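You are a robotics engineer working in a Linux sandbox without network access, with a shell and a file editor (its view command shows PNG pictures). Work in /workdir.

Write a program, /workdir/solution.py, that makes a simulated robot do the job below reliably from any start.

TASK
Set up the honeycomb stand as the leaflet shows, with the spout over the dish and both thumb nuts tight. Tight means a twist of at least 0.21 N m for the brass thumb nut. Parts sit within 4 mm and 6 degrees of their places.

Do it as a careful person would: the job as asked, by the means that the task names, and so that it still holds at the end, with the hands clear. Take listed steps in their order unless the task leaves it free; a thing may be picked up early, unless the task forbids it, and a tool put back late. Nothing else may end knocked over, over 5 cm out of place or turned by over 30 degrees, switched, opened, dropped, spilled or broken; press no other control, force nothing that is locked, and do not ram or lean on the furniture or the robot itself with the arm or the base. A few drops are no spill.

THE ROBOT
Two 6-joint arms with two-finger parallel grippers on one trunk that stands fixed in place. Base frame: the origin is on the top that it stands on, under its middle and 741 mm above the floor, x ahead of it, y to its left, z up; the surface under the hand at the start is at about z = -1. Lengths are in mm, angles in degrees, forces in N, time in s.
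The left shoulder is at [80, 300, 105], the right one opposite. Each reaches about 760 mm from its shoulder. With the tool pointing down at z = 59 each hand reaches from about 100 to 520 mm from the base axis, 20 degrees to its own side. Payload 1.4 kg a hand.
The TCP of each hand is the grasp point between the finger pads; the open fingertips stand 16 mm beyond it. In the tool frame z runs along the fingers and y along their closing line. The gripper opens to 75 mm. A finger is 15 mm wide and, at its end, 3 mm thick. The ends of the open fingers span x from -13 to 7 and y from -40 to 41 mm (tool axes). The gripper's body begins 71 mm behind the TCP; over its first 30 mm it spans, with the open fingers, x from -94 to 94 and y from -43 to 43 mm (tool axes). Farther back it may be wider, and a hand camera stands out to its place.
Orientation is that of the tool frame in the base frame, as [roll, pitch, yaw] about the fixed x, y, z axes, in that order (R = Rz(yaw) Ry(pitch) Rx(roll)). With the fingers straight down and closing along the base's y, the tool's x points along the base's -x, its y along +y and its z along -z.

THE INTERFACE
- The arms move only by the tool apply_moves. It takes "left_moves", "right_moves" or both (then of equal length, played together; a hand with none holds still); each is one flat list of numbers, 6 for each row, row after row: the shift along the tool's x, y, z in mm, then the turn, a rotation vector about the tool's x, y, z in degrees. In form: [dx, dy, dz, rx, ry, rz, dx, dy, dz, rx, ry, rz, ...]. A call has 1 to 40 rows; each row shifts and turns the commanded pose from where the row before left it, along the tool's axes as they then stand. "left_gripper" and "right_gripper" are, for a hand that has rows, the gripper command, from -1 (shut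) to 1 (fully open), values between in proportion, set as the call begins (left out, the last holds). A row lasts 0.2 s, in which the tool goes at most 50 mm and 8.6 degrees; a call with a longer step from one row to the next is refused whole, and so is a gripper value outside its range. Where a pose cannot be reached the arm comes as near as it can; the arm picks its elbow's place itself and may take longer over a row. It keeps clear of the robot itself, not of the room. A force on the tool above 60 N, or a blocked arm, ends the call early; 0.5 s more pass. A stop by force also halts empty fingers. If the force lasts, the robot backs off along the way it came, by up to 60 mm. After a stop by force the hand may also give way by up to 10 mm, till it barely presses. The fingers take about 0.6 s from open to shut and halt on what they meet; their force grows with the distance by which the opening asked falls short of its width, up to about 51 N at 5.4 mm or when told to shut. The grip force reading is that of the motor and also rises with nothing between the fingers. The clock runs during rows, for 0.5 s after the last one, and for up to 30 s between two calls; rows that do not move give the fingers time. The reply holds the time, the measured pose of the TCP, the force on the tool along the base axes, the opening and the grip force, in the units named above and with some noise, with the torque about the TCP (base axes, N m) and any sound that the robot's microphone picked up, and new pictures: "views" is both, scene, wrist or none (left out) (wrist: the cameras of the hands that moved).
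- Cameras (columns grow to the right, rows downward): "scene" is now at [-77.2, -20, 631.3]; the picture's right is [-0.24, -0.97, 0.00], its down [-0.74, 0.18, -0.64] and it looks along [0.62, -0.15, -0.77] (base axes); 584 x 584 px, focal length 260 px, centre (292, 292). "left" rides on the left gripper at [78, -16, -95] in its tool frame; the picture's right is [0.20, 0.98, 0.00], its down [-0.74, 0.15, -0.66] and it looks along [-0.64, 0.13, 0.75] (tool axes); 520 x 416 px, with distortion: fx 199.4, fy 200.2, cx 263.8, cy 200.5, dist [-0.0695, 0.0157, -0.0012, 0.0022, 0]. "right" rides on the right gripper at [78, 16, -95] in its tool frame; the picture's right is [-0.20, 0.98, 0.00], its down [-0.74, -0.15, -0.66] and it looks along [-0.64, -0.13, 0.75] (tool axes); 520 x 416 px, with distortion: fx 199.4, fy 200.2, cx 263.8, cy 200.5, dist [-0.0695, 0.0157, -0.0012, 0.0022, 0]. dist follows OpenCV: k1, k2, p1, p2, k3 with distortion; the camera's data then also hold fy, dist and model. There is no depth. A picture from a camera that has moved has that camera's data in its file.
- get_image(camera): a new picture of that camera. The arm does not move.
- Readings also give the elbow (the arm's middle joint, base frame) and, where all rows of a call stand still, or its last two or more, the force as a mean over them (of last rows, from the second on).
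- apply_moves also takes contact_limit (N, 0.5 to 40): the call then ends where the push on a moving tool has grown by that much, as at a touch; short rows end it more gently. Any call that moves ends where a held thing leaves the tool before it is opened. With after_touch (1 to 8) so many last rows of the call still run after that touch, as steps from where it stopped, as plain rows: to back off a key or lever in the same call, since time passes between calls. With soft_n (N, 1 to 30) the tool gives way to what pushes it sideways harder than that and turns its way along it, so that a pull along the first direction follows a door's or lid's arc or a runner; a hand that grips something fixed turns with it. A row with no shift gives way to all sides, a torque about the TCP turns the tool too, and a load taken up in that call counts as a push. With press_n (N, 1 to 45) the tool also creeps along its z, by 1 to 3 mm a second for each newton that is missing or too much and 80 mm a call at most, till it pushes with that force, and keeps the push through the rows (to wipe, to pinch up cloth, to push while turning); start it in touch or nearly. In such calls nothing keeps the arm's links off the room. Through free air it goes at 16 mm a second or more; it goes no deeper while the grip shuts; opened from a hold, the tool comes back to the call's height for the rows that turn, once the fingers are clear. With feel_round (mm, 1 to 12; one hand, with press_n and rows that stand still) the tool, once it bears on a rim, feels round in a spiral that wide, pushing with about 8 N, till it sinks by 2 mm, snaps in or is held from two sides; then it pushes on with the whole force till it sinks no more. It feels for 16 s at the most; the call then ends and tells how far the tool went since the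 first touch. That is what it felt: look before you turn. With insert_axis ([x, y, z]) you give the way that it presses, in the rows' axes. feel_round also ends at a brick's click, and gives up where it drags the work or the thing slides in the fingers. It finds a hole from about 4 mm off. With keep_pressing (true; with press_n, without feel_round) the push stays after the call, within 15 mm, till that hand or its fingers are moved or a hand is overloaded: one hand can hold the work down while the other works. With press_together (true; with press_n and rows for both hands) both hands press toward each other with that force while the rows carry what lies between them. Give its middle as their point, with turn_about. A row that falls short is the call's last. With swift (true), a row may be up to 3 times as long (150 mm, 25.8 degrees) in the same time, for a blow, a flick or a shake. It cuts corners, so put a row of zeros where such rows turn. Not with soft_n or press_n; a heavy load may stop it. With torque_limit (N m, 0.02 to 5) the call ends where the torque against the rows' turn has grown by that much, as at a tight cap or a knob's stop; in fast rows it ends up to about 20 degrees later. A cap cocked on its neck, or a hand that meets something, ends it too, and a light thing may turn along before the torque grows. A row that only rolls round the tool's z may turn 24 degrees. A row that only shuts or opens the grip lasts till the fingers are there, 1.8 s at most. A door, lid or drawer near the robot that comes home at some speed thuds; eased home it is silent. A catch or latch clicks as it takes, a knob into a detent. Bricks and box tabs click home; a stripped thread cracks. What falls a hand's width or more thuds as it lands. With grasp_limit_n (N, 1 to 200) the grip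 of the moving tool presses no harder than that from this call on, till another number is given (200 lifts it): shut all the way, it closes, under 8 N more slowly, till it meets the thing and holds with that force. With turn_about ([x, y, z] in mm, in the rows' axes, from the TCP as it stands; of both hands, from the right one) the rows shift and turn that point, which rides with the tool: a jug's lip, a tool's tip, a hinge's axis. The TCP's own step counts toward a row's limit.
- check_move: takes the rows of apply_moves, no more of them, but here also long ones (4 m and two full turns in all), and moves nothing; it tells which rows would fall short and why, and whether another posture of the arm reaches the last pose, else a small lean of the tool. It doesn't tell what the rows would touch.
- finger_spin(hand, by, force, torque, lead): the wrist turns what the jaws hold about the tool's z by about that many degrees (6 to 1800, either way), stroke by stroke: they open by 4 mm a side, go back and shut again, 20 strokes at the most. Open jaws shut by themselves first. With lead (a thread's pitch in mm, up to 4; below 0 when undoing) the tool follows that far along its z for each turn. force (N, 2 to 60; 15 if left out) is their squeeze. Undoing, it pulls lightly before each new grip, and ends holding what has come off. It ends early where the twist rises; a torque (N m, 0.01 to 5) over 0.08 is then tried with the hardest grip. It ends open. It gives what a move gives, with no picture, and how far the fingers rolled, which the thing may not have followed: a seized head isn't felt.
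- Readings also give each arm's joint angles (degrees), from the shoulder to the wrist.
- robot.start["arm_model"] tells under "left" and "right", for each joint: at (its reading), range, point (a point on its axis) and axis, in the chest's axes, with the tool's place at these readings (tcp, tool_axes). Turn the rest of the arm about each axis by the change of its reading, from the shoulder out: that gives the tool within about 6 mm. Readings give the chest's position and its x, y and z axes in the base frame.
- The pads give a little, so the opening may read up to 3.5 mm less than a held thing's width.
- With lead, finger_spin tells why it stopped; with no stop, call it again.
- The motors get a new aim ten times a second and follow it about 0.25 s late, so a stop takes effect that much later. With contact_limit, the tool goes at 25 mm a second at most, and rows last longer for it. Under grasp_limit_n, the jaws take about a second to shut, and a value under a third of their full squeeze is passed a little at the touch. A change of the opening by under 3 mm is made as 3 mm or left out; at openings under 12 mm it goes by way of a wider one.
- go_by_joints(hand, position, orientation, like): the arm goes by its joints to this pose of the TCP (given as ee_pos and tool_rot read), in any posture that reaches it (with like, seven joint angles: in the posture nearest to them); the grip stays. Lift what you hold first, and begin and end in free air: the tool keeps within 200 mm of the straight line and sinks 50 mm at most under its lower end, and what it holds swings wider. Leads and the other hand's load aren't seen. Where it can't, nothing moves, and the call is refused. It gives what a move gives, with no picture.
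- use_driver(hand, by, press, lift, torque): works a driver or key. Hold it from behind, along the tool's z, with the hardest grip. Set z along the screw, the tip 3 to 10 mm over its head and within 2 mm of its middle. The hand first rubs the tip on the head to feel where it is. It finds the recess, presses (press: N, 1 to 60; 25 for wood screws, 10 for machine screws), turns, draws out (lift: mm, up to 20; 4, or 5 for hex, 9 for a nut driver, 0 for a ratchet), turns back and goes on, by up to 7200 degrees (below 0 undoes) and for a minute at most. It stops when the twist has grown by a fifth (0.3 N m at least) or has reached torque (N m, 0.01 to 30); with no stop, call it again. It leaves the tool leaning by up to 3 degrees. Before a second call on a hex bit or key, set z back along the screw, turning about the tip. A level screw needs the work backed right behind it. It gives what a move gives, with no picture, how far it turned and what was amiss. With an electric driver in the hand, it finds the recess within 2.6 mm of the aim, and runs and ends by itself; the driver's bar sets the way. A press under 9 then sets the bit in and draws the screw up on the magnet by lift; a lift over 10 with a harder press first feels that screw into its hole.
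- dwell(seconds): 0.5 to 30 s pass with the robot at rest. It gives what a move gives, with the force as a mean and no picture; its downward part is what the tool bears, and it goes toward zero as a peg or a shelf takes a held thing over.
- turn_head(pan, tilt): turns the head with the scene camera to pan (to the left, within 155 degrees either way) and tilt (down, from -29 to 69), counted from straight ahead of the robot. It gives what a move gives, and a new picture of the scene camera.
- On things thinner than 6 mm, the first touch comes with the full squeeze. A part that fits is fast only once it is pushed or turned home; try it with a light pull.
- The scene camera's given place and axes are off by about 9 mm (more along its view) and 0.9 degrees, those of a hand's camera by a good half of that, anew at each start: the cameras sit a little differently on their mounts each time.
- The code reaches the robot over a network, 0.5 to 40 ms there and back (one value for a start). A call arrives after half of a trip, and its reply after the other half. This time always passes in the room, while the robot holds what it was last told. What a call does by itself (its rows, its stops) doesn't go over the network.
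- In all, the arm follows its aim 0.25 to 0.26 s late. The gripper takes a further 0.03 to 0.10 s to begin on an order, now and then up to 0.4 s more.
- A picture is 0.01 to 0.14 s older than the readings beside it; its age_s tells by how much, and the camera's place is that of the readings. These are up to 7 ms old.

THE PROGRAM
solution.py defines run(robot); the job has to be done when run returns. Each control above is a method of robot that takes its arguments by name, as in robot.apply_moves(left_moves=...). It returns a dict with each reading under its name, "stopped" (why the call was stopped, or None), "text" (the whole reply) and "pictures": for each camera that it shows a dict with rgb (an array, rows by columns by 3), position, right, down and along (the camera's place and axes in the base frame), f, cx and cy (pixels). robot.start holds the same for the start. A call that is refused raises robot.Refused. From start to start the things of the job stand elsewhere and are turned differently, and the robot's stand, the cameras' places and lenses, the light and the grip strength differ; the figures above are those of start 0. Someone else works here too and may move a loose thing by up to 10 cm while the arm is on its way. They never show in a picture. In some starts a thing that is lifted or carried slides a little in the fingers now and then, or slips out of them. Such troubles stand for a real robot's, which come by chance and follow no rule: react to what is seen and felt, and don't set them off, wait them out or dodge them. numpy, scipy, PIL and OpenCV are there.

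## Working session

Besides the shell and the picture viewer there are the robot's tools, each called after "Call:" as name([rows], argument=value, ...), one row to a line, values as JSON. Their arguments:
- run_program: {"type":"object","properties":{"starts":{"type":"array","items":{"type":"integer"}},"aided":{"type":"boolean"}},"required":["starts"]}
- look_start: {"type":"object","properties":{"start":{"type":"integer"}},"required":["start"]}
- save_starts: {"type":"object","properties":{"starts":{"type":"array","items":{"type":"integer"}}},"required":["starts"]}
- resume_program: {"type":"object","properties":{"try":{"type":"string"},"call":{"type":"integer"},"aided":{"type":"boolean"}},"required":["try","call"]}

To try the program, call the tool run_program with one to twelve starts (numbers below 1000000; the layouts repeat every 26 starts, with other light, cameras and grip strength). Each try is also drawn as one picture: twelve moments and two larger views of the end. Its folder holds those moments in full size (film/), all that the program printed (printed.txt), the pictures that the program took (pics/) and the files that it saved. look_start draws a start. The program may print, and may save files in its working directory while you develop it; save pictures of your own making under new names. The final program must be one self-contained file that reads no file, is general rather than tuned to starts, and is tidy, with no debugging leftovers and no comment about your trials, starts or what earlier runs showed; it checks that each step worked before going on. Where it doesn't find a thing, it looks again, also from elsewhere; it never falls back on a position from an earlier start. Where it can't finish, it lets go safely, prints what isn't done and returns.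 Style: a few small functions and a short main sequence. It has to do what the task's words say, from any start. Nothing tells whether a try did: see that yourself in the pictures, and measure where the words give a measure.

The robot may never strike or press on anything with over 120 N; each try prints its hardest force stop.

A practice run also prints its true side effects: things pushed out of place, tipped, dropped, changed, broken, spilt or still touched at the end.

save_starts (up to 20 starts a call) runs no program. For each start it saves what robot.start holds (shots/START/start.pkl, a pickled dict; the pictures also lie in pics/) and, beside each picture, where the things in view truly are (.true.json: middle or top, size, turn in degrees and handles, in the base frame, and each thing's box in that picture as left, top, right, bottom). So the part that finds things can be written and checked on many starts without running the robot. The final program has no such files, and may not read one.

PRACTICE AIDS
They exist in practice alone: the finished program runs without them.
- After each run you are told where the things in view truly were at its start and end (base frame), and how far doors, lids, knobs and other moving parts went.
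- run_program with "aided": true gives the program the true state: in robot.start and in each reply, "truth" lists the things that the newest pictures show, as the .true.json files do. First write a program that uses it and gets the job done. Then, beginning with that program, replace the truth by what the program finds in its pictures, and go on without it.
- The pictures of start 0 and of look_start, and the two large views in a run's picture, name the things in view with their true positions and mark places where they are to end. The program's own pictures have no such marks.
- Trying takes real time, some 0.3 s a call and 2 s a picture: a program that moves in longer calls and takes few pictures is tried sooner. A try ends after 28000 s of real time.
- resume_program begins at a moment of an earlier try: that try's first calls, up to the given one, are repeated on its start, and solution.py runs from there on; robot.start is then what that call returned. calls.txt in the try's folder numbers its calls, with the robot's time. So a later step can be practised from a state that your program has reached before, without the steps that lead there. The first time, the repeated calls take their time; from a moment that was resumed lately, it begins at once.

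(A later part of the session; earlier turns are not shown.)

```bash
cd /workdir && cat src/50_*.py
```

```text
# ---------------------------------------------------------------- planning

BACK, LIFT = 45, 35


def gaps(centres, radii, placed, spheres):
    """How far spheres are from the table, placed shapes and other spheres, up to 50."""
    points, gap = centres.reshape(-1, 3), np.minimum(centres[..., 2], radii + 50).ravel()
    groups = np.array_split(spheres, len(spheres) // 16 + 1)
    middles = [apply(T, shape.centre) for T, shape in placed] + [group[:, :3].mean(0) for group in groups]
    apart = cdist(middles, points)
    for (T, shape), far in zip(placed, apart):
        near = np.flatnonzero(far - shape.radius < gap)
        if len(near):
            gap[near] = np.minimum(gap[near], box_gaps(points[near], T @ shape.solids, shape.halves))
    for group, middle, far in zip(groups, middles[len(placed):], apart[len(placed):]):
        near = np.flatnonzero(far - (norm(group[:, :3] - middle) + group[:, 3]).max() < gap)
        gap[near] = np.minimum(gap[near], (cdist(group[:, :3], points[near]) - group[:, 3:]).min(0))
    return gap.reshape(centres.shape[:-1]) - radii


def arm_gaps(centres, radii, placed, spheres):
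    """Like gaps, for an arm's spheres, which must also keep off its own upper links."""
    gap = gaps(centres, radii, placed, np.vstack([POLE + (0, 0, 0, 14), *spheres]))
    for k in range(-9, 0):
        gap[:, :-16] = np.minimum(gap[:, :-16], norm(centres[:, :-16] - centres[:, k, None]) - radii[:-16] - radii[k] - 14)
    return gap[:, :-1]


def route(arm, goal, opening):
    """Joint angles between which the arm can go straight to the goal, clear of everything."""
    placed, others, ends = arm.room.placed(), [arm.other.body(load=arm.other.load)], np.array([arm.goal, goal])

    def clearance(q):
        return arm_gaps(*arm.spheres(q, opening, arm.load), placed, others)

    def farthest(a, b):
        """How far the way from a to b is free. Near its two ends, the route may be as tight as they are."""
        steps = np.linspace(a, b, int(norm((b - a) * LEVERS) / 12) + 2)[1:]
        for q in np.array_split(steps, len(steps) // 12 + 1):
            needed = (tight + (margin / 80) ** 2 * cdist(q * LEVERS, ends * LEVERS)[..., None]).min(1)
            free = (clearance(q) > np.minimum(needed, margin)).all(1) & (arm.leeway(q) > min(1, *arm.leeway(ends)) - 0.1)
            if not free.all():
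                return np.vstack([a, q])[free.argmin()]
            a = q[-1]
        return b

    def grow(tree, target):
        way = tree[norm(([way[-1] for way in tree] - target) * LEVERS).argmin()]
        tree.append(way + [farthest(way[-1], target)])
        return tree[-1][-1]

    def shorten(way):
        nodes, short = [q for a, b in zip(way, way[1:]) for q in np.linspace(a, b, 4)[1:]], way[:1]
        while nodes:
            k = next((k for k in reversed(range(len(nodes))) if farthest(short[-1], nodes[k]) is nodes[k]), 0)
            nodes, short = nodes[k + 1:], short + [nodes[k]]
        return short

    tight, trees, margin = np.minimum(clearance(ends), 0.8 * clearance(ends)) - 1, ([[ends[0]]], [[goal]]), 30
    for attempt in range(1200):
        spread = RNG.uniform(5, 70) * RNG.normal((0, -0.4, -0.3, 0, 0, 0), 4 / LEVERS)
        target = ends[0] + np.clip(RNG.uniform(-0.4, 1.4), 0, 1) * (goal - ends[0]) + spread
        if attempt % 6 in (1, 2):
            target = arm.solve(shifted(Z, RNG.uniform(0, 10) ** 2) @ arm.frames(ends[attempt % 2])[6] @ shifted(Z, -RNG.uniform(0, 11) ** 2))
        node = grow(trees[attempt % 2], np.clip(target, *(RANGE.T + arm.offsets.value + [[2], [-2]])) if attempt else goal)
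        if grow(trees[1 - attempt % 2], node) is node:
            return shorten(shorten(trees[1][-1] + trees[0][-1][-2::-1])[::-1])
        margin *= 0.9988
    raise NoWay("no free path")


@functools.cache
def grasps(shape):
    """Tool poses in a part's frame that leave the hand clear of it, their widths, and what speaks against them."""
    found = []
    for (centre, across, width), flip, shallow in itertools.product(shape.pinches, BOTH, (0, 1)):
        turn = Rotation.align_vectors([flip * np.array(across)], [Y])[0].as_rotvec(degrees=True)
        G = pose(centre, turn) @ turned(Y, np.arange(0, 360, 10)) @ shifted(Z, -10 * shallow)
        for hand in SIDE:
            centres, radii = hand_spheres(hand, width + 10)
            gap = box_gaps(apply(G, centres).reshape(-1, 3), shape.solids, shape.halves).reshape(len(G), len(radii)) - radii
            G = G[(gap > np.where(centres[:, 2] < -65, 8, 0)).all(1)]
        found += [(T, width, 0.6 * shallow) for T in G]
    return [np.array(column) for column in zip(*found)]


class Station:
    """A pose in which a part is taken or let go, the poses it is held in beside that, and the cost of using it."""

    def __init__(self, kind, T, lift, cost=0, swing=0):
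        self.kind, self.T, self.cost = kind, T, cost
        self.held = shifted(Z, np.linspace(0, lift, int(lift / 30) + 1 + (lift > 0))) @ T
        if swing:
            self.held = np.vstack([T @ turned(Z, [swing, swing / 2]), self.held])


def headroom(room, thing):
    """How far a thing has to be lifted to come free."""
    heights = np.arange(LIFT, 170, 15)
    points = apply(shifted(Z, heights) @ thing.pose(), thing.shape.points)
    return heights[(gaps(points, np.zeros(points.shape[1]), room.placed(thing), POLE).min(1) > 12).argmax()]


def free_spots(room, thing):
    """Poses in which a thing can stand on the table, between the other things and clear of them."""
    shape, placed = thing.shape, room.placed(thing)
    spots = RNG.dirichlet(np.full(len(placed), 0.15), 1200) @ np.array([T[:3, 3] * (1, 1, 0) for T, _ in placed])
    poses = pose(spots, np.outer(RNG.uniform(0, 360, len(spots)), Z)) @ shape.rests[0]
    around = apply(poses, shape.points[::3]) * (1, 1, 0) + 60 * Z
    raised = [(shifted(Z, 54) @ T, other) for T, other in placed]
    return poses[gaps(around, np.zeros(around.shape[1]), raised, POLE).min(1) > 35][:150]


def waystations(room, thing):
    """Spots on the table for a new grip, and poses in the air for a hand-over."""
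    shape = thing.shape
    turns = np.vstack([Rotation.random(170, RNG).as_rotvec(degrees=True), np.outer(RNG.uniform(0, 360, 80), Z)])
    aloft = pose(RNG.uniform((220, -130, 150), (480, 130, 430), (250, 3)), turns) @ pose(-shape.centre)
    return ([Station("table", T, LIFT, 3 + shape.centre[2] / 12) for T in free_spots(room, thing)]
            + [Station("air", T, 0, 3 + 200 / shape.radius) for T in aloft])


class Plan:
    """Finds the cheapest chain of grasps that takes a part to one of its goals."""

    def __init__(self, room, thing, goals, between):
        self.room, self.thing, self.goals, self.between = room, thing, goals, between
        self.G, self.widths, self.flaws = grasps(thing.shape)
        if thing.on in room.arms:
            self.G = np.vstack([self.G, [inv(thing.local())]])
            self.widths, self.flaws = np.r_[self.widths, thing.on.opening], np.r_[self.flaws, 0]
        self.costs, self.checked = {}, set()
        self.hands = [hand_spheres(hand, np.minimum(self.widths + 24, 75)) for hand in SIDE]
        marks = apply(self.G, [(0, 0, 0), (-40, 0, -60), (-44, 0, -130), (80, 0, -105)])
        sizes = (20, 58, 50, 40)
        self.clash = np.any([cdist(marks[:, i], marks[:, j]) < sizes[i] + sizes[j] for i in range(4) for j in range(4)], 0)

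    def rough(self, station):
        """Cost of each arm and grasp at a station, judged by reach, height and balance alone."""
        if station not in self.costs:
            tools, shape = station.T @ self.G, self.thing.shape
            spare = np.array([arm.leeway(arm.solve(tools)) for arm in self.room.arms])
            low = tools[:, 2, 3] + [((centres @ tools[:, 2, :3, None])[..., 0] - radii).min(1) for centres, radii in self.hands]
            torque = shape.weight * norm((tools[:, :3, 3] - apply(station.T, shape.centre))[:, :2])
            self.costs[station] = np.where((spare > 1) & (low > -0.5), 3 * np.exp(-spare / 5) + (torque / 100) ** 2 + self.flaws, np.inf)
        return self.costs[station]

    def postures(self, station, a, g):
        """Joint angles and spheres of an arm while it uses grasps at a station."""
        arm, G = self.room.arms[a], self.G[g][:, None]
        tools = np.concatenate([station.held @ G, station.T @ G @ shifted(Z, [-BACK / 3, -BACK * 2 / 3])], 1)
        opening = np.minimum(self.widths[g] + (12 if station.kind == "goal" else 24), 75)
        q = arm.solve(tools)
        centres, radii = arm.spheres(q.reshape(-1, 6), opening.repeat(q.shape[1]))
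        return q, centres, radii, 1.5 + 0.07 * np.maximum(norm(centres - tools[..., :3, 3].reshape(-1, 1, 3)) - 20, 0)

    def check(self, station, a, g, partner=()):
        """Adds what the way in and out and the surroundings cost, and gives the sum of that."""
        g = [k for k in g if (station, a, k, *partner) not in self.checked]
        if not g:
            return 0
        self.checked.update((station, a, k, *partner) for k in g)
        q, centres, radii, wanted = self.postures(station, a, g)
        other = self.room.arms[1 - a]
        others = [other.body(other.berth, 75)]
        others += [other.body(other.solve(station.T @ self.G[h]), min(self.widths[h] + 24, 75)) for h in partner]
        gap = arm_gaps(centres, radii, self.room.placed(self.thing), others)
        clear = ((gap + 1) / wanted[:, :-1]).reshape(len(g), -1).min(1)
        spare = self.room.arms[a].leeway(q).min(1)
        extra = np.where((spare > 0) & (clear > 0), 5 * np.exp(-np.abs(spare) / 2) + 8 * np.exp(-2.5 * np.abs(clear)), np.inf)
        self.costs[station][a, g] += extra
        return extra.sum()

    def exact(self, station):
        for a, costs in enumerate(self.rough(station)):
            self.check(station, a, np.flatnonzero(costs < np.inf))
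        return self.costs[station]

    def extend(self, value, chains):
        """Allows one more change of grip. Gives, for each arm and grasp, the cost still to come and its chain."""
        better, longer = value.copy(), dict(chains)
        for station in self.between:
            costs = self.rough(station)
            onward = costs + value + station.cost
            for a in (0, 1):
                b = 1 - a if station.kind == "air" else onward.min(1).argmin()
                old, new = np.flatnonzero(costs[a] + onward[b].min() < better[a]), np.flatnonzero(onward[b] < np.inf)
                if len(old):
                    totals = np.where(self.clash[old][:, new] & (station.kind == "air"), np.inf, costs[a, old, None] + onward[b, new])
                    for g, total, h in zip(old, totals.min(1), new[totals.argmin(1)]):
                        if total < better[a, g]:
                            better[a, g], longer[a, g] = total, [(station, b, h)] + chains[b, h]
        return better, longer

    def chain(self):
        """The stations in turn, each with the arm and the grasp that hold the part from there on."""
        start = Station("start", self.thing.pose(), headroom(self.room, self.thing))
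        if self.thing.on in self.room.arms:
            first = np.full((2, len(self.G)), np.inf)
            first[self.room.arms.index(self.thing.on), -1] = 0
        else:
            first = self.exact(start)
        last = np.array([self.exact(goal) + goal.cost for goal in self.goals])
        direct = {(a, g): [(self.goals[k], a, g)] for (a, g), k in np.ndenumerate(last.argmin(0))}
        best, total = None, np.inf
        for patience in np.linspace(1.5, 20, 200):
            value, chains = last.min(0), direct
            for changes in (1, 2, 3):
                if (first + value).min() > first.min() + last.min() + 4 * changes:
                    value, chains = self.extend(value, chains)
            a, g = np.unravel_index((first + value).argmin(), value.shape)
            cost, chain = (first + value)[a, g], [(start, a, g)] + chains[a, g]
            if total <= cost + patience:
                break
            for (_, a, g), (station, b, h) in zip(chain, chain[1:-1]):
                cost += self.check(station, a, [g], (h,) * (station.kind == "air"))
                cost += self.check(station, b, [h], (g,) * (station.kind == "air"))
            if cost < total:
                best, total = chain, cost
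        self.total = total
        if not best:
            raise NoWay("no way to grasp it and bring it there")
        return [(station, self.room.arms[a], self.G[g], self.widths[g]) for station, a, g in best]
```

```bash
cd /workdir && cat src/60_*.py src/70_*.py
```

```text
# ---------------------------------------------------------------- handling

IN_HAND = (4, 0.8, 4, 1.2, 4, 1.8)  # a thing may slide and swivel between the pads, but hardly tip


def travel(arm, goal, opening=None):
    """Moves the arm through free air, and sets the fingers on the way."""
    ways = [route(arm, goal, max(opening or 0, arm.opening)) for _ in range(3 if arm.load else 1)]
    way = min(ways, key=lambda w: norm(np.diff(w, axis=0) * LEVERS).sum())
    path = np.vstack([ramp(a, b, 28 if arm.load else 40) for a, b in zip(way, way[1:])])
    path += np.outer(np.linspace(1, 0, len(path)), arm.trim)
    arm.trim, arm.slack = np.zeros(6), Unknown(*2.5 * SLACK)
    if opening:
        arm.play(path[:len(path) // 2 + 1])
        path = path[len(path) // 2:]
    arm.play(path, opening)
    if arm.load:
        arm.weigh()


def park(arm):
    if not np.allclose(arm.goal, arm.berth):
        travel(arm, arm.berth)


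def watch(arm, points, views=(), avoid=()):
    """Takes a picture of the points from close by, and from another side than the given views."""
    room, count, target = arm.room, 12000, points.mean(0)
    away = unit(RNG.normal((0, 0, 0.6), (1, 1, 0.6), (count, 3)))
    far = RNG.uniform(110, 520, count) + 0.6 * norm(points - target).max()
    ahead = unit(RNG.uniform(-0.4, 0.4, (count, 3)) - away)
    right = unit(np.cross(ahead, RNG.normal(size=(count, 3))))
    C = pose(target + far[:, None] * away)
    C[:, :3, :3] = np.stack([right, np.cross(ahead, right), ahead], -1)
    q = arm.solve(C @ inv(MOUNT[arm.hand]))
    merit = (arm.leeway(q) > 4) * np.clip(0.4 + 2 * away[:, 2], 0, 1) / (far + 0.04 * norm((q - arm.goal) * LEVERS))
    for view in views:
        merit *= 0.15 + norm(np.cross(away, unit(view.chain()[0][:3, 3] - target)))
    best = np.argsort(-merit)[:np.count_nonzero(merit)]
    if len(best):
        others = [arm.other.body(load=arm.other.load), *avoid]
        best = best[arm_gaps(*arm.spheres(q[best], arm.opening), room.placed(), others).min(1) > 28][:50]
    solids, spheres = [(t.pose(), t.shape) for t in room.things], np.c_[arm.other.spheres(arm.other.goal, arm.other.opening)]
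    for k in best:
        sight = points - C[k, :3, 3]
        reach = free_length(C[k, :3, 3], unit(sight), solids, np.vstack([spheres, np.c_[arm.spheres(q[k], arm.opening)]]))
        merit[k] *= np.mean((reach > norm(sight) - 1) & (unit(sight) @ ahead[k] > 0.7))
    for k in best[np.argsort(-merit[best])[:3]]:
        with contextlib.suppress(NoWay):
            travel(arm, q[k])
            return room.look(arm)
    return []


def grip(arm, width, force=200):
    arm.send([arm.aim], 0, grasp_limit_n=force)
    if arm.opening > width + 0.5:
        arm.send([arm.aim] * 2)
    if not max(width - 6, EMPTY) < arm.opening < width + 4:
        raise Trouble("the fingers did not get hold of it")


def release(arm, by=14):
    """Takes the strain out of the arm where it stands, and opens the fingers."""
    arm.send(np.linspace(arm.aim, arm.read, 3)[1:])
    arm.goal, arm.trim = arm.stance.joints(), -arm.slack.value
    arm.send([arm.aim], arm.opening + by)
    if arm.load:
        arm.load.put(arm.load.pose())


def back_off(arm):
    path = arm.solve(arm.pose() @ shifted(Z, np.linspace(0, -BACK * 2 / 3, 6)))
    arm.play(path[np.minimum.accumulate(arm.leeway(path)) > min(arm.leeway(path[0]), 0) - 3])


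def sweep(arm, tools):
    """The room that an arm and its load will need at some tool poses."""
    return [arm.body(q, 75, arm.load) for q in arm.solve(np.array(tools))]


def take(arm, thing, G, width):
    """Takes a thing from where it lies or from the other hand."""
    room, giver = arm.room, thing.on
    backs = arm.solve(thing.pose() @ G @ shifted(Z, np.linspace(-BACK, -BACK / 2, 6)))
    travel(arm, backs[np.minimum(arm.leeway(backs), 2).argmax()], min(width + 24, 75))
    room.confirm(room.look(*room.arms) if giver else room.look(arm), thing if giver else lying(thing, 3, 3))
    for back in (22, 8, 0):
        arm.anchor()
        arm.glide(thing.pose() @ G @ shifted(Z, -back))
    thing.missing = not giver
    grip(arm, width)
    held = shifted(Z, 0 if giver else headroom(room, thing)) @ arm.pose()
    thing.put(inv(G), arm, IN_HAND)
    thing.missing = False
    arm.glide(held, 6)
    if giver:
        release(giver)
        back_off(giver)
    arm.weigh()
    arm.glide(held, 6)
    with contextlib.suppress(Trouble):
        room.confirm(room.look(arm), thing)


def put_down(thing, T):
    arm, room = thing.on, thing.on.room
    tools = shifted(Z, (LIFT, 0)) @ T @ inv(thing.local())
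    travel(arm, arm.solve(tools[0]))
    views = room.look(arm)
    room.refit(views + watch(arm.other, apply(thing.pose(), thing.shape.points), views, sweep(arm, tools)), thing)
    for height in (15, 5, -4):
        arm.anchor()
        arm.glide(shifted(Z, height) @ T @ inv(thing.local()), 4)
    release(arm)
    thing.put(T)
    back_off(arm)
    room.confirm(room.look(*room.arms), lying(thing, 4, 4))


def plan(room, thing, goals, between):
    """A chain of grasps to one of the goals. Failing that, it tries more waystations, then a farther berth."""
    for parking in (room.parking, FAR_BACK):
        with contextlib.suppress(NoWay):
            return Plan(room, thing, goals, between).chain()
        between += waystations(room, thing) + waystations(room, thing)
        room.parking = parking
    return Plan(room, thing, goals, between).chain()


def bring(room, thing, goals):
    """Gets the thing into a hand that can take it to one of the goals, and gives that goal."""
    between = waystations(room, thing)
    for _ in range(8):
        (_, arm, G, width), (station, taker, H, breadth), *_ = plan(room, thing, goals, between)
        park(arm.other)
        if thing.on is not arm:
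            take(arm, thing, G, width)
        elif station in goals:
            return station
        elif station.kind == "table":
            put_down(thing, station.T)
        else:
            travel(arm, arm.solve(station.T @ G))
            take(taker, thing, H, breadth)
    raise Trouble("it does not come to lie right in the fingers")


def withdraw(room):
    """After a mishap: lets go of what is not carried, puts down what is, and parks the arms."""
    for arm in sorted(room.arms, key=lambda a: a.load is not None):
        thing = arm.load
        with contextlib.suppress(Trouble):
            if thing and arm.opening > EMPTY:
                spots = [Station("table", shifted(Z, drop) @ T, LIFT, drop / 2)
                         for T, drop in zip(free_spots(room, thing), 15 * (0, 0, 8, 20))]
                put_down(thing, bring(room, thing, spots).T)
        with contextlib.suppress(Trouble):
            if arm.load and arm.opening < EMPTY:
                thing.put(NOWHERE)
                thing.missing = True
            if not arm.load and arm_gaps(*arm.spheres(arm.goal[None], 75), room.placed(), []).min() < 15:
                release(arm)
                back_off(arm)
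        for _ in range(3):
            with contextlib.suppress(Trouble):
                park(arm)


def persist(room, step, part):
    """Carries out a step, starting afresh after each mishap."""
    room.parking = PARKED
    for _ in range(8):
        try:
            room.find_missing()
            return step(room, part)
        except Trouble as trouble:
            print(f"{part.shape.name}: {trouble}")
            room.busy.mishaps.append(room.busy.goal)
            withdraw(room)
    raise Trouble("too many mishaps")
# ---------------------------------------------------------------- assembling

HOVER, SEAT, SOCKETS = 12, pose((-4, 0, 202)), pose([(110, 29, 9), (-110, 29, 9)], [180 * Z, 0 * Z])
CATCH, THREAD = 30, 2160  # a nut's turn till it has caught, and till it is down on the bar; the pitch is 1 mm
TWIST = 0.4  # N m, enough above the 0.21 asked to make up for the noise of the reading


class Place:
    """Where a part belongs on another, how far it slides down to get there, and the spots that have to mate."""

    def __init__(self, shape, on, T, depth, marks, drops=(0,)):
        self.shape, self.on, self.T, self.depth, self.marks, self.drops = shape, on, T, depth, apply(T, marks), drops
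        self.thing, self.ways = None, turned(Z, np.arange(0, 360, shape.period or 15))
        if shape is BAR:
            self.ways = np.vstack([self.ways, self.ways @ pose(2 * shape.centre, 180 * X)])

    def middle(self):
        return apply(self.on.pose() @ self.T, self.shape.centre)

    def goals(self):
        """For each way the part can go in: its station, its final pose, and how far it has to slide by itself."""
        return {Station("goal", self.on.pose() @ self.T @ shifted(Z, drop) @ way, self.depth + HOVER - drop, drop / 3,
                        -CATCH * (self.shape is NUT)): (self.T @ way, drop) for way in self.ways for drop in self.drops}


def around(r, z, *spots):
    return [(x + r * c, y + r * s, z) for x, y in spots or [(0, 0)] for c, s in circle(1)]


def leaflet(room):
    """The places of the parts, in the leaflet's order."""
    base, drops = room.all(BASE)[0], (0, 10, 20, 35, 50)
    return [Place(DISH, base, pose((0, -42, 27.5)), 7, around(32, 8)),
            *[Place(POST, base, T, 19, around(26, 22)) for T in SOCKETS],
            Place(GUTTER, base, pose((0, 8, 75)), 138, around(8, 128, (104, 21), (-104, 21)), drops),
            Place(FRAME, base, pose((0, 29, 97)), 116, around(8, 106, (104, 0), (-104, 0)), drops),
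            Place(BAR, base, pose((0, 29, 199)), 19, around(5, 18, (114, 0), (-114, 0)), (0, 5, 12)),
            *[Place(NUT, post, SEAT @ shifted(Z, THREAD / 360), 1, around(5, 1) + around(16, 24)) for post in room.all(POST)]]


class Fitting:
    """A held part over its place, watched by both hands."""

    def __init__(self, room, place):
        goals = place.goals()
        self.home, self.drop = goals[bring(room, place.thing, list(goals))]
        self.room, self.place, self.thing, self.arm, self.aside = room, place, place.thing, place.thing.on, (0, 0)

    def tool(self, height, turn=0):
        return self.place.on.pose() @ pose((*self.aside, height)) @ self.home @ turned(Z, turn) @ inv(self.thing.local())

    def miss(self):
        """How far the mating spots of the part are from where they end."""
        spots = self.place.marks - self.place.depth * Z
        return apply(inv(self.place.on.pose()) @ self.thing.pose() @ inv(self.home), spots) - spots

    def height(self):
        return self.miss()[:, 2].mean()

    def measure(self, anew):
        """Finds how the part lies in the fingers and where the stand is; anew, the other hand picks new viewpoints."""
        room, arm, place = self.room, self.arm, self.place
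        views = room.look(arm) if anew else room.look(*room.arms)
        avoid = sweep(arm, [self.tool(height, turn) for height in np.arange(0, place.depth, 35)
                            for turn in {0, -CATCH * (place.shape is NUT)}])
        whole, marks = apply(self.thing.pose(), place.shape.points), apply(place.on.pose(), place.marks)
        for points in (whole, marks, marks) * anew:
            views += watch(arm.other, points, views, avoid)
        base, *parts = room.stand()
        room.confirm(views, lying(base, 3, 1), *parts)
        room.confirm(views, self.thing, base, *parts)

    def settle(self, height):
        """Brings the part to rest over its place. Tells whether it got near enough."""
        for _ in range(6):
            self.arm.anchor()
            self.arm.glide(self.tool(height), 3)
            astray = norm((self.miss() - (*self.aside, height)) * (1, 1, 0.25)).max()
            if astray < 0.9:
                break
        return astray < 3.5

    def wiggle(self):
        """Presses on the part, harder each time, and turns it to and fro. Tells whether it sank."""
        height, angle = self.height(), 250 / norm(np.ptp(self.place.marks, axis=0))
        for effort in (0.6, 1):
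            turns = effort * angle * np.array([0, 0.6, 0, -0.6, 0, 1, 0, -1, 0])
            self.arm.play(self.arm.solve(self.tool(height - 5 * effort, turns)), push=3 * effort)
            if self.height() < height - 2.5:
                return True
        return False

    def slide_in(self, attempt):
        """Lowers the part till it is held up. Tells whether it is then seen to be far enough in."""
        depth, aim, wiggles = self.place.depth, np.inf, 2
        if not self.settle(depth + 4):
            return False
        while aim > self.drop - 4:
            aim = max(self.height() - 11, self.drop - 4)
            self.arm.glide(self.tool(aim), 3.5)
            if self.height() < max(aim, self.drop) + 4:
                self.arm.anchor(0.4)
            elif wiggles and self.wiggle():
                wiggles -= 1
            else:
                break
        enough = min(self.drop + min(depth / 2, 12 + 8 * attempt), depth - 2.5)
        if self.height() < enough:
            self.measure(False)
        return self.height() < enough + 1

    def catch_thread(self):
        """Presses the nut on the stud and turns it. Tells whether it then withstands a light pull."""
        arm = self.arm
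        if not self.settle(3.5):
            return False
        for turn in (0, -CATCH):
            arm.glide(self.tool(-1, turn), 2, push=2.5)
        low = self.height()
        arm.glide(self.tool(10, -CATCH), 2)
        return self.height() < low + 4

    def join(self):
        """Tries to get the part in, each time a little farther from where the hole is seen, and lets go of it."""
        arm, place = self.arm, self.place
        travel(arm, arm.solve(self.tool(place.depth + HOVER)))
        for attempt in range(9):
            self.measure(attempt % 3 == 0)
            self.aside = apply(turned(Z, 137.5 * attempt), X * attempt ** 0.5)[:2]
            if self.catch_thread() if place.shape is NUT else self.slide_in(attempt):
                release(arm)
                self.thing.put(self.home, place.on, (0.3, 0.25) if place.shape in (POST, NUT) else (1, 0.6))
                return back_off(arm)
            arm.glide(self.tool(place.depth + HOVER), 5)
        raise Trouble("it does not go in")


def nut_grip(nut, lean, turns):
    """Tool poses that pinch a nut with the very fingertips, clear of the bar."""
    slant = pose(4 * np.sin(np.radians(lean)) * X, (180 - lean) * Y)
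    return pose(nut.middle() + 3 * Z) @ turned(Z, turns) @ slant @ pose((-1.5, 0, -11.5))


def longest_stroke(room, nut):
    """The arm, its lean, and the first and last bearing of the longest turn that it can give the nut."""
    turns, strokes = np.arange(720, 0, -2.5), []
    for arm, lean in itertools.product(room.arms, range(-60, 76, 5)):
        q = arm.solve(shifted(Z, -3) @ nut_grip(nut, lean, turns))
        centres, radii = arm.spheres(q, 46)
        spare = arm_gaps(centres, radii, room.placed(nut), [arm.other.body(arm.other.berth)])
        free = (arm.leeway(q) > 2.5) & (spare > 0.06 * norm(centres - nut.middle())[:, :-1]).all(1)
        stretch = turns[max(np.split(np.arange(len(turns)), np.flatnonzero(~free)), key=len)[1:]]
        if len(stretch) > 6:
            half = min(np.ptp(stretch), 125) / 2
            strokes.append((half - abs(lean) / 100, arm, lean, stretch.mean() + half, stretch.mean() - half))
    if not strokes:
        raise Trouble("no hand can turn it")
    return best_of(strokes)


def tighten(room, nut):
    """Screws the nut down stroke by stroke, till it stops a fresh grip at once with the full twist."""
    arm, lean, first, last = longest_stroke(room, nut)

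    def arc(a, b, step, lift=0):
        return arm.solve(shifted(Z, lift) @ nut_grip(nut, lean, np.linspace(a, b, int(abs(b - a) / step) + 2)))

    park(arm.other)
    bearing, stiff = first, False
    travel(arm, arm.solve(nut_grip(nut, lean, (first + last) / 2) @ shifted(Z, -20)), 46)
    views = room.look(arm)
    arm.play(arc((first + last) / 2, first, 5, 6))
    room.confirm(views + room.look(arm), nut, *[thing for thing in room.stand() if thing is not nut])
    for _ in range(int(1.3 * THREAD / (first - last)) + 4):
        arm.trim = -arm.slack.value
        arm.play(arc(bearing, first, 7.8, 3))
        arm.anchor()
        arm.play(arc(first, first, 1))
        left = 360 * (nut.local() - SEAT)[2, 3]
        gentle = stiff or left < first - last + 400
        grip(arm, 28, 200 if gentle else 20)
        begun, was_stiff, stiff = arm.pose(), stiff, False
        try:
            arm.play(arc(first, last, 3 if gentle else 7.8), torque_limit=TWIST)
        except Trouble as stop:
            if "torque" not in str(stop):
                raise
            stiff = True
        turn = twist(arm.pose() @ inv(begun))[5]
        arm.send([arm.aim], 46)
        bearing = first + turn
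        nut.put(shifted(Z, max(turn, -left) / 360) @ nut.local(), nut.on)
        if stiff and was_stiff and turn > -20:
            nut.put(SEAT, nut.on)
            return back_off(arm)
    raise Trouble("it does not get tight")


def inspect(room, place):
    """Checks that a part sits in its place, from more sides if in doubt. The gutter may droop till the frame is on it."""
    thing, views = place.thing, room.look(*room.arms)
    home, spread = thing.local(), thing.error.spread
    for arm in (None, *room.arms):
        if arm:
            views += watch(arm, apply(thing.pose(), thing.shape.points), views[2:])
        quality = room.refit(views, thing.doubt(2, 2, 4, 2, 2, 2), *[t for t in room.stand() if t is not thing])
        seen, shift = thing.pose(), thing.middle() - apply(place.on.pose() @ home, thing.shape.centre)
        tilt = norm(thing.error.value[3:5 + bool(thing.shape.period)])
        thing.put(home, place.on, spread)
        if quality > 0.65 and norm(shift) < 4.5 and tilt < (8 if thing.shape is GUTTER else 5):
            return
    if thing.shape is not NUT:
        thing.put(seen)
    thing.missing = quality <= 0.55
    raise Trouble("it does not sit right")


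def find_groove(room, post):
    """Looks at a post's top from close by, to tell which side its groove is on."""
    views = []
    for arm in sorted(2 * room.arms, key=lambda a: abs(norm(a.seat[:3, 3] - post.middle()) - 380)):
        if len(views) < 2:
            park(arm.other)
            views += watch(arm, apply(post.pose(), POST_TOP.edges[:, :3]), views)
    room.confirm(views, lying(post, 3, 3))
    ways = post.pose() @ turned(Z, (0, 180))
    post.put(max(ways, key=lambda T: fit(views, [Thing(POST_TOP, T)], room.things, rounds=[0])[0]))


def make_way(room, thing):
    """If the posts will bar the way to a part once they stand, moves it to where both hands can get at it."""
    later, base = copy.copy(room), room.all(BASE)[0]
    later.things = [t for t in room.things if t.shape is not POST] + [Thing(POST, base.pose() @ T) for T in SOCKETS]
    cost, start = Plan(later, thing, [], []).exact, Station("start", thing.pose(), LIFT)
    if cost(start).min() > Plan(room, thing, [], []).exact(start).min() + 8:
        later.things += room.all(POST)
        spots = [Station("table", T, LIFT) for T in free_spots(later, thing)]
        for spot in spots:
            spot.cost = np.minimum(cost(spot).min(1), 20).sum()
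        put_down(thing, bring(room, thing, spots).T)


def install(room, place):
    """Gets a part to sit in its place."""
    if not place.thing or place.thing.on is not place.on:
        free = [thing for thing in room.all(place.shape) if thing not in room.stand()]
        place.thing = min(free, key=lambda thing: (not thing.on, norm(thing.middle() - place.middle())))
        if place.shape is POST and not place.thing.on:
            find_groove(room, place.thing)
        Fitting(room, place).join()
    if place.shape is NUT:
        tighten(room, place.thing)
    inspect(room, place)


def run(robot):
    room, left = Room(robot), None
    try:
        room.explore()
        for thing in room.all(GUTTER, FRAME, BAR, NUT):
            persist(room, make_way, thing)
        left = leaflet(room)
        while left:
            persist(room, install, left[0])
            left.pop(0)
    except Trouble as trouble:
        print(f"Not done ({trouble}):", ", ".join(place.shape.name for place in left) if left else "all of it")
    withdraw(room)
```

```bash
cd /workdir && cat tmp/full.py dev/harness.py dev/mk.sh dev/s.sh dev/w.sh dev/o.sh; cat dev/lib.py dev/ed.py
```

```text
_run=run
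def brief(a): return '['+' '.join(f'{v:.1f}' for v in np.ravel(a))+']'
def tru(sh): return ' '.join(f'{brief(t[1])}y{t[3]:.0f}t{t[4]}' for t in truth({'comb frame':'frame'}.get(sh.name,sh.name)) if abs(t[1][0])<150 and abs(t[1][1])<90)
def wrap(owner,name,after):
    old=owner[name] if isinstance(owner,dict) else getattr(owner,name)
    def f(*a,**k):
        r=old(*a,**k); after(r,*a); return r
    owner.__setitem__(name,f) if isinstance(owner,dict) else setattr(owner,name,f)
def instrument():
    G=globals(); G['print']=lambda *a:log('PRINT',*a)
    def dump(r,s,views,*things):
        k=0
        while os.path.exists(f'fit_{SPY.n}_{k}.pkl'): k+=1
        pickle.dump((s,views,things,SPY.truth,r),open(f'fit_{SPY.n}_{k}.pkl','wb'))
    Q=[]; wrap(Room,'refit',lambda r,*a:Q.append(r))
    oc=Room.confirm
    def confirm(s,views,*things):
        T=things[0].local()
        try: oc(s,views,*things)
        finally: dump(0,s,views,*things); log(' conf',things[0].shape.name,len(views),brief(Q[-1:]),brief(apply(things[0].local(),things[0].shape.centre)-apply(T,things[0].shape.centre)),f'{norm(twist(inv(T)@things[0].local())[3:]):.1f}')
    Room.confirm=confirm
    oi=inspect
    def ins(room,place):
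        orf=Room.refit
        def rf(s,views,*things,**k):
            r=orf(s,views,*things,**k); dump(r,s,views,*things); log(' insp',len(views),f'{r:.1f}',brief(things[0].error.value),tru(place.shape)); return r
        Room.refit=rf
        try: oi(room,place)
        finally: Room.refit=orf
    G['inspect']=ins
    wrap(G,'take',lambda r,arm,t,g,w:log(' took',arm.hand,arm.opening,brief(twist(inv(t.local()))[:3])))
    wrap(G,'fit',lambda r,v,t,*a:log(' top',len(v),brief(r)) if t[0].shape is POST_TOP else 0)
    wrap(G,'put_down',lambda r,t,T:log(' put down'))
    wrap(Fitting,'settle',lambda r,s,h:log(' settled',brief(s.miss().mean(0)),tru(s.thing.shape)))
    for n in ('slide_in','catch_thread'): wrap(Fitting,n,lambda r,s,*a:log(' IN' if r else ' notin',brief(s.miss().mean(0)),tru(s.thing.shape),f'drop{s.drop}'*bool(s.drop)))
    wrap(Fitting,'wiggle',lambda r,s:log(' wiggle',r,brief(s.miss().mean(0)),tru(s.thing.shape)))
    wrap(G,'longest_stroke',lambda r,*a:log(' stroke',r[0].hand,r[1],r[2]-r[3]))
    wrap(G,'search',lambda r,t,*a:log(' found',t.shape.name,f'{r:.2f}',brief(t.middle()),f'up{t.pose()[2,2]:.0f}') if SPY.n>70 else 0)
    osv=Room.survey
    def sv(s,views,*a): pickle.dump((s,views,a),open(f'survey_{SPY.n}.pkl','wb')); osv(s,views,*a)
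    Room.survey=sv
    wrap(G,'leaflet',lambda r,room:G.update(LEFT=r))
    oin=install
    def inst(room,place): save(room,place.shape.name,left=LEFT); oin(room,place)
    G['install']=inst
def finish(room):
    seen={}
    if SPY.truth:
        b=room.all(BASE)[0].middle(); room.glance(float(np.degrees(np.arctan2(b[1],b[0]+80))),50)
        log('FINAL',' | '.join(sh.name[-4:]+' '+tru(sh) for sh in (DISH,POST,GUTTER,FRAME,BAR,NUT)))
def run(robot):
    instrument(); rooms=[]
    try:
        if RESUME:
            d=resume(robot,*RESUME); room=d['room']; globals()['LEFT']=left=d['left']; rooms.append(room)
            for _ in range(min(STEPS,len(left))): install(room,left[0]); left.pop(0)
            withdraw(room)
        else:
            wrap(Room,'explore',lambda r,s:rooms.append(s)); _run(Spy(robot))
        finish(rooms[0])
    except Exception: log(traceback.format_exc())
RESUME,STEPS=None,9
# dev only: logging, checkpoints
import os,sys,pickle,types,time,traceback,builtins
np.set_printoptions(precision=2,suppress=True,linewidth=220)
_T0=time.time(); _m=types.ModuleType('sol'); sys.modules['sol']=_m
for _n,_c in list(globals().items()):
    if isinstance(_c,type) and _n in ('Room','Arm','Stance','Thing','Unknown','View','Shape','Station','Place'): _c.__module__='sol'; setattr(_m,_n,_c)
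def _shape(n): return [s for s in globals().values() if isinstance(s,Shape) and s.name==n][0]
_shape.__module__='sol'; _m._shape=_shape
Shape.__reduce__=lambda s:(_shape,(s.name,))
Room.__getstate__=lambda s:{k:v for k,v in s.__dict__.items() if k!='robot'}
def _vget(s):
    if not hasattr(s,'png'): s.png=cv2.imencode('.png',s.rgb,[cv2.IMWRITE_PNG_COMPRESSION,1])[1]
    return {k:v for k,v in s.__dict__.items() if k not in('image','rgb')}
def _vset(s,d):
    s.__dict__.update(d); s.rgb=cv2.imdecode(s.png,1); s.image=cv2.GaussianBlur(np.float32(s.rgb)@OPPONENT.T,(0,0),0.6)
View.__getstate__,View.__setstate__=_vget,_vset
Unknown.mean=0
class Spy:
    def __init__(s,robot,n=0): s.r,s.n,s.start,s.Refused,s.last,s.truth=robot,n,robot.start,robot.Refused,robot.start,[]; globals()['SPY']=s
    def __getattr__(s,name):
        def f(**kw):
            r=getattr(s.r,name)(**kw); s.n+=1; s.last=r
            if 'truth' in r: s.truth=r['truth']
            with open('replies.pkl','ab') as o: pickle.dump((s.n,name,kw,{k:v for k,v in r.items() if k!='pictures'}),o)
            if r['stopped']: log('STOP',r['stopped'][:200])
            for l in r['text'].split('\n')[bool(r['stopped']):]:
                if not l.startswith(('time_s','left_','right_','chest','head pan','left joints allow','right joints allow')): log('TEXT',l[:220])
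            return r
        return f
def log(*a):
    with open('out.txt','a') as o: builtins.print(f"[{SPY.n} {SPY.last.get('time_s',0):.0f}s {time.time()-_T0:.0f}r]",*a,file=o)
def save(room,tag='',**extra):
    pickle.dump(dict(room=room,**extra),open(f'ck_{SPY.n}.pkl','wb')); log('checkpoint',tag)
def resume(robot,run,n):
    d=pickle.load(open(f'/workdir/runs/{run}/ck_{n}.pkl','rb')); d['room'].robot=Spy(robot,n); return d
def spy_fits():
    old=Room.refit
    def refit(s,views,*things,**kw):
        k=0
        while os.path.exists(f'fit_{SPY.n}_{k}.pkl'): k+=1
        with open(f'fit_{SPY.n}_{k}.pkl','wb') as o:
            r=old(s,views,*things,**kw); pickle.dump((s,views,things,SPY.truth,r),o)
        return r
    Room.refit=refit
def truth(*names):
    b=[t for t in SPY.truth if 'stand base' in t['name']]
    B=inv(pose(b[0]['centre'][:2]+[b[0]['foot_top_z'][0]],b[0]['yaw']*Z)) if b else np.eye(4)
    return [(t['name'][-6:],apply(B,t['centre']).round(1).tolist(),round(t['foot_top_z'][0]+B[2,3]),(t['yaw']-(b[0]['yaw'] if b else 0)+180)%360-180,t['tilt']) for t in SPY.truth if any(t['name'].endswith(n) for n in names)]
#!/bin/bash
# dev/mk.sh exp.py : src + harness + experiment -> solution.py
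cd /workdir; python3 - "$@" <<'P'
import glob,sys
files=sorted(glob.glob('src/[0-9]*.py'))+(['dev/harness.py']+sys.argv[1:] if sys.argv[1:] else [])
open('solution.py','w').write('\n\n'.join(open(f).read().strip()+'\n' for f in files))
P
python3 -m py_compile solution.py && wc -l solution.py
#!/bin/bash
# summary of a batch
for d in /workdir/runs/$1_start*; do r=$(basename $d); echo "== $r $(grep -c notin $d/out.txt) notin, $(grep -c 'wiggle True' $d/out.txt)/$(grep -c wiggle $d/out.txt) wiggles"; /workdir/dev/o.sh $r | grep -E 'PRINT|FINAL|Error|TEXT [^s]|found' | sed -E 's/ [0-9]+r\]/]/; s/approached as far as the arm can: row [0-9]+//; s/; the commanded pose is now the measured one//; s/\.0\b//g' | cut -c1-${2:-250}; done
#!/bin/bash
/workdir/dev/o.sh $1 | awk -F'[[ ]' "\$2>=$2 && \$2<=$3" | sed -E 's/ [0-9]+s [0-9]+r//; s/\.0\]/]/g; s/comb frame/frame/' | cut -c1-${4:-120}
#!/bin/bash
sed -E 's/array\(//g; s/\]\)/]/g; s/ +/ /g; s/\[ /[/g; s/np.float64//g' /workdir/runs/$1/out.txt | grep -v '^ [^F]' | grep -v '^$'
import os; os.environ['OMP_NUM_THREADS']='1'; os.environ['OPENBLAS_NUM_THREADS']='1'
import glob,sys,pickle,time,types
sys.path.insert(0,'/workdir/dev')
for _f in sorted(glob.glob('/workdir/src/[0-9]*.py')): exec(compile(open(_f).read(),_f,'exec'))
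from mont import montage
import layouts
np.set_printoptions(precision=2,suppress=True,linewidth=200)
NAMES={'honeycomb stand base':BASE,'grooved post':POST,'honey dish':DISH,'honey gutter':GUTTER,'honeycomb frame':FRAME,'top bar':BAR,'brass thumb nut':NUT,'comb holder':CRADLE,'post holder':BLOCK,'honeycomb stand leaflet':LEAFLET}
def true_things(L):
    out={}
    for t in L:
        if t['name'] in NAMES:
            sh=NAMES[t['name']]; T=pose(t['centre'][:2]+[6*(sh is FRAME)],Z*t['yaw'])@pose((0,49*(sh is LEAFLET),0))@sh.rests[int(t['tilt']==90)]
            if not any(o.shape is sh and norm((o.pose()-T)[:3,3])<5 for o in out): out[Thing(sh,T)]=1
    return list(out)
def load_survey(run):
    run='/workdir/runs/'+run
    if os.path.exists(run+'/survey.pkl'):
        room,views=pickle.load(open(run+'/survey.pkl','rb')); s=int(run.split('start')[1])%26
        for v in views: del v.png
        return room,views,true_things([t for n,r in replies(run[14:]).items() if n<56 for t in r[2].get('truth',[])]+layouts.things(s))
    L=pickle.load(open(run+'/log.pkl','rb')); room=Room(types.SimpleNamespace(start=L[0])); views=[]
    for r in L:
        for a in room.arms: a.note(r)
        for c,p in r['pictures'].items():
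            if r is not L[0] or c=='scene': views.append(View(p,room.arms,{a.hand:a for a in room.arms}.get(c),room.head))
    return room,views,true_things([t for r in L for t in r['truth']])
def yaw(T): return np.degrees(np.arctan2(T[1,0],T[0,0]))
def compare(things,truth):
    m=[min([o for o in truth if o.shape is t.shape] or [t],key=lambda o:norm(o.middle()-t.middle())) for t in things]
    cen=lambda L:np.array([t.middle()[:2]@(1,1j) for t in L]); a,b=cen(things),cen(m); ok=(abs(a-b)<25)&[t.shape not in(LEAFLET,PLATE) for t in things]
    r=((b[ok]-b[ok].mean())*np.conj(a[ok]-a[ok].mean())).sum(); sc=abs(r)/(abs(a[ok]-a[ok].mean())**2).sum(); r/=abs(r); e=(a-a[ok].mean())*r*sc+b[ok].mean()-b
    return sc,[(t,abs(d),(yaw(t.pose())+np.angle(r,1)-yaw(o.pose())+t.shape.period/2)%max(t.shape.period,1e-9)-t.shape.period/2) for t,o,d in zip(things,m,e)]
def draw(view,things,scale=2,scenery=()):
    im=cv2.resize(view.rgb,None,fx=scale,fy=scale,interpolation=cv2.INTER_CUBIC); C=view.chain()[0]; B=view.blockers({*things,*scenery})
    for t in things:
        for u in outline(view,C,t.chain(view)[0],t.shape,B)[1]: cv2.circle(im,tuple(np.rint(((u+.5)*scale-.5)*16).astype(int).tolist()),14,(255,0,255) if isinstance(t.on,Arm) else (0,255,0),-1,cv2.LINE_AA,4)
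    return im
def crop(view,things,at,size=110,scale=4,scenery=()):
    u,ok=view.project(apply(inv(view.chain()[0]),np.array([at],float))); im=draw(view,things,scale,scenery)
    return cv2.getRectSubPix(im,(size*scale,size*scale),tuple(np.clip(u[0],0,600)*scale))
exec(open('/workdir/dev/harness.py').read())
def load_fit(run,n): return pickle.load(open(f'/workdir/runs/{run}/fit_{n if "_" in str(n) else str(n)+"_0"}.pkl','rb'))
def replies(run):
    f=open(f'/workdir/runs/{run}/replies.pkl','rb'); out={}
    try:
        while 1: r=pickle.load(f); out[r[0]]=r[1:]
    except EOFError: return out
def show(run,ns,out='tmp/v.png',scale=1.3,cols=3,all_things=False,zoom=None):
    ims=[]
    for n in ns:
        room,views,things,tr,res=load_fit(run,n)
        for v in views:
            if zoom: im=crop(v,list(things),zoom[0](room,things),zoom[1],zoom[2],room.things)
            else: im=draw(v,room.things if all_things else list(things),scale,room.things)
            cv2.putText(im,f'{n} {v.arm.hand if v.arm else "scene"}',(4,16),0,.6,(255,255,0),2); ims.append(im)
    sheet(ims,out,cols)
def sheet(ims,out='tmp/v.png',cols=3):
    h,w=max(i.shape[0] for i in ims),max(i.shape[1] for i in ims); cols=min(cols,len(ims)); M=np.zeros((h*-(-len(ims)//cols),w*cols,3),np.uint8)
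    for k,i in enumerate(ims): M[k//cols*h:k//cols*h+i.shape[0],k%cols*w:k%cols*w+i.shape[1]]=i
    cv2.imwrite(out,M[...,::-1])
def load_survey2(run,n=55):
    room,views,a=pickle.load(open(f'/workdir/runs/{run}/survey_{n}.pkl','rb')); s=int(run.split('start')[1])%26
    return room,views,a,true_things([t for k,r in replies(run).items() if n-55<k<=n for t in r[2].get('truth',[])]+layouts.things(s)*(n==55))
def sub(p,a,b,n=1):
    p=path(p); s=open(p).read(); assert s.count(a)>=1,(p,a); open(p,'w').write(s.replace(a,b) if n==0 else s.replace(a,b,n))
def cut(p,a,b,new):
    p=path(p); s=open(p).read(); i=s.index(a); j=s.index(b,i) if b else len(s); open(p,'w').write(s[:i]+new+s[j:])
def path(p):
    import glob
    return glob.glob(f'/workdir/src/{p}_*.py')[0] if isinstance(p,int) else p
```

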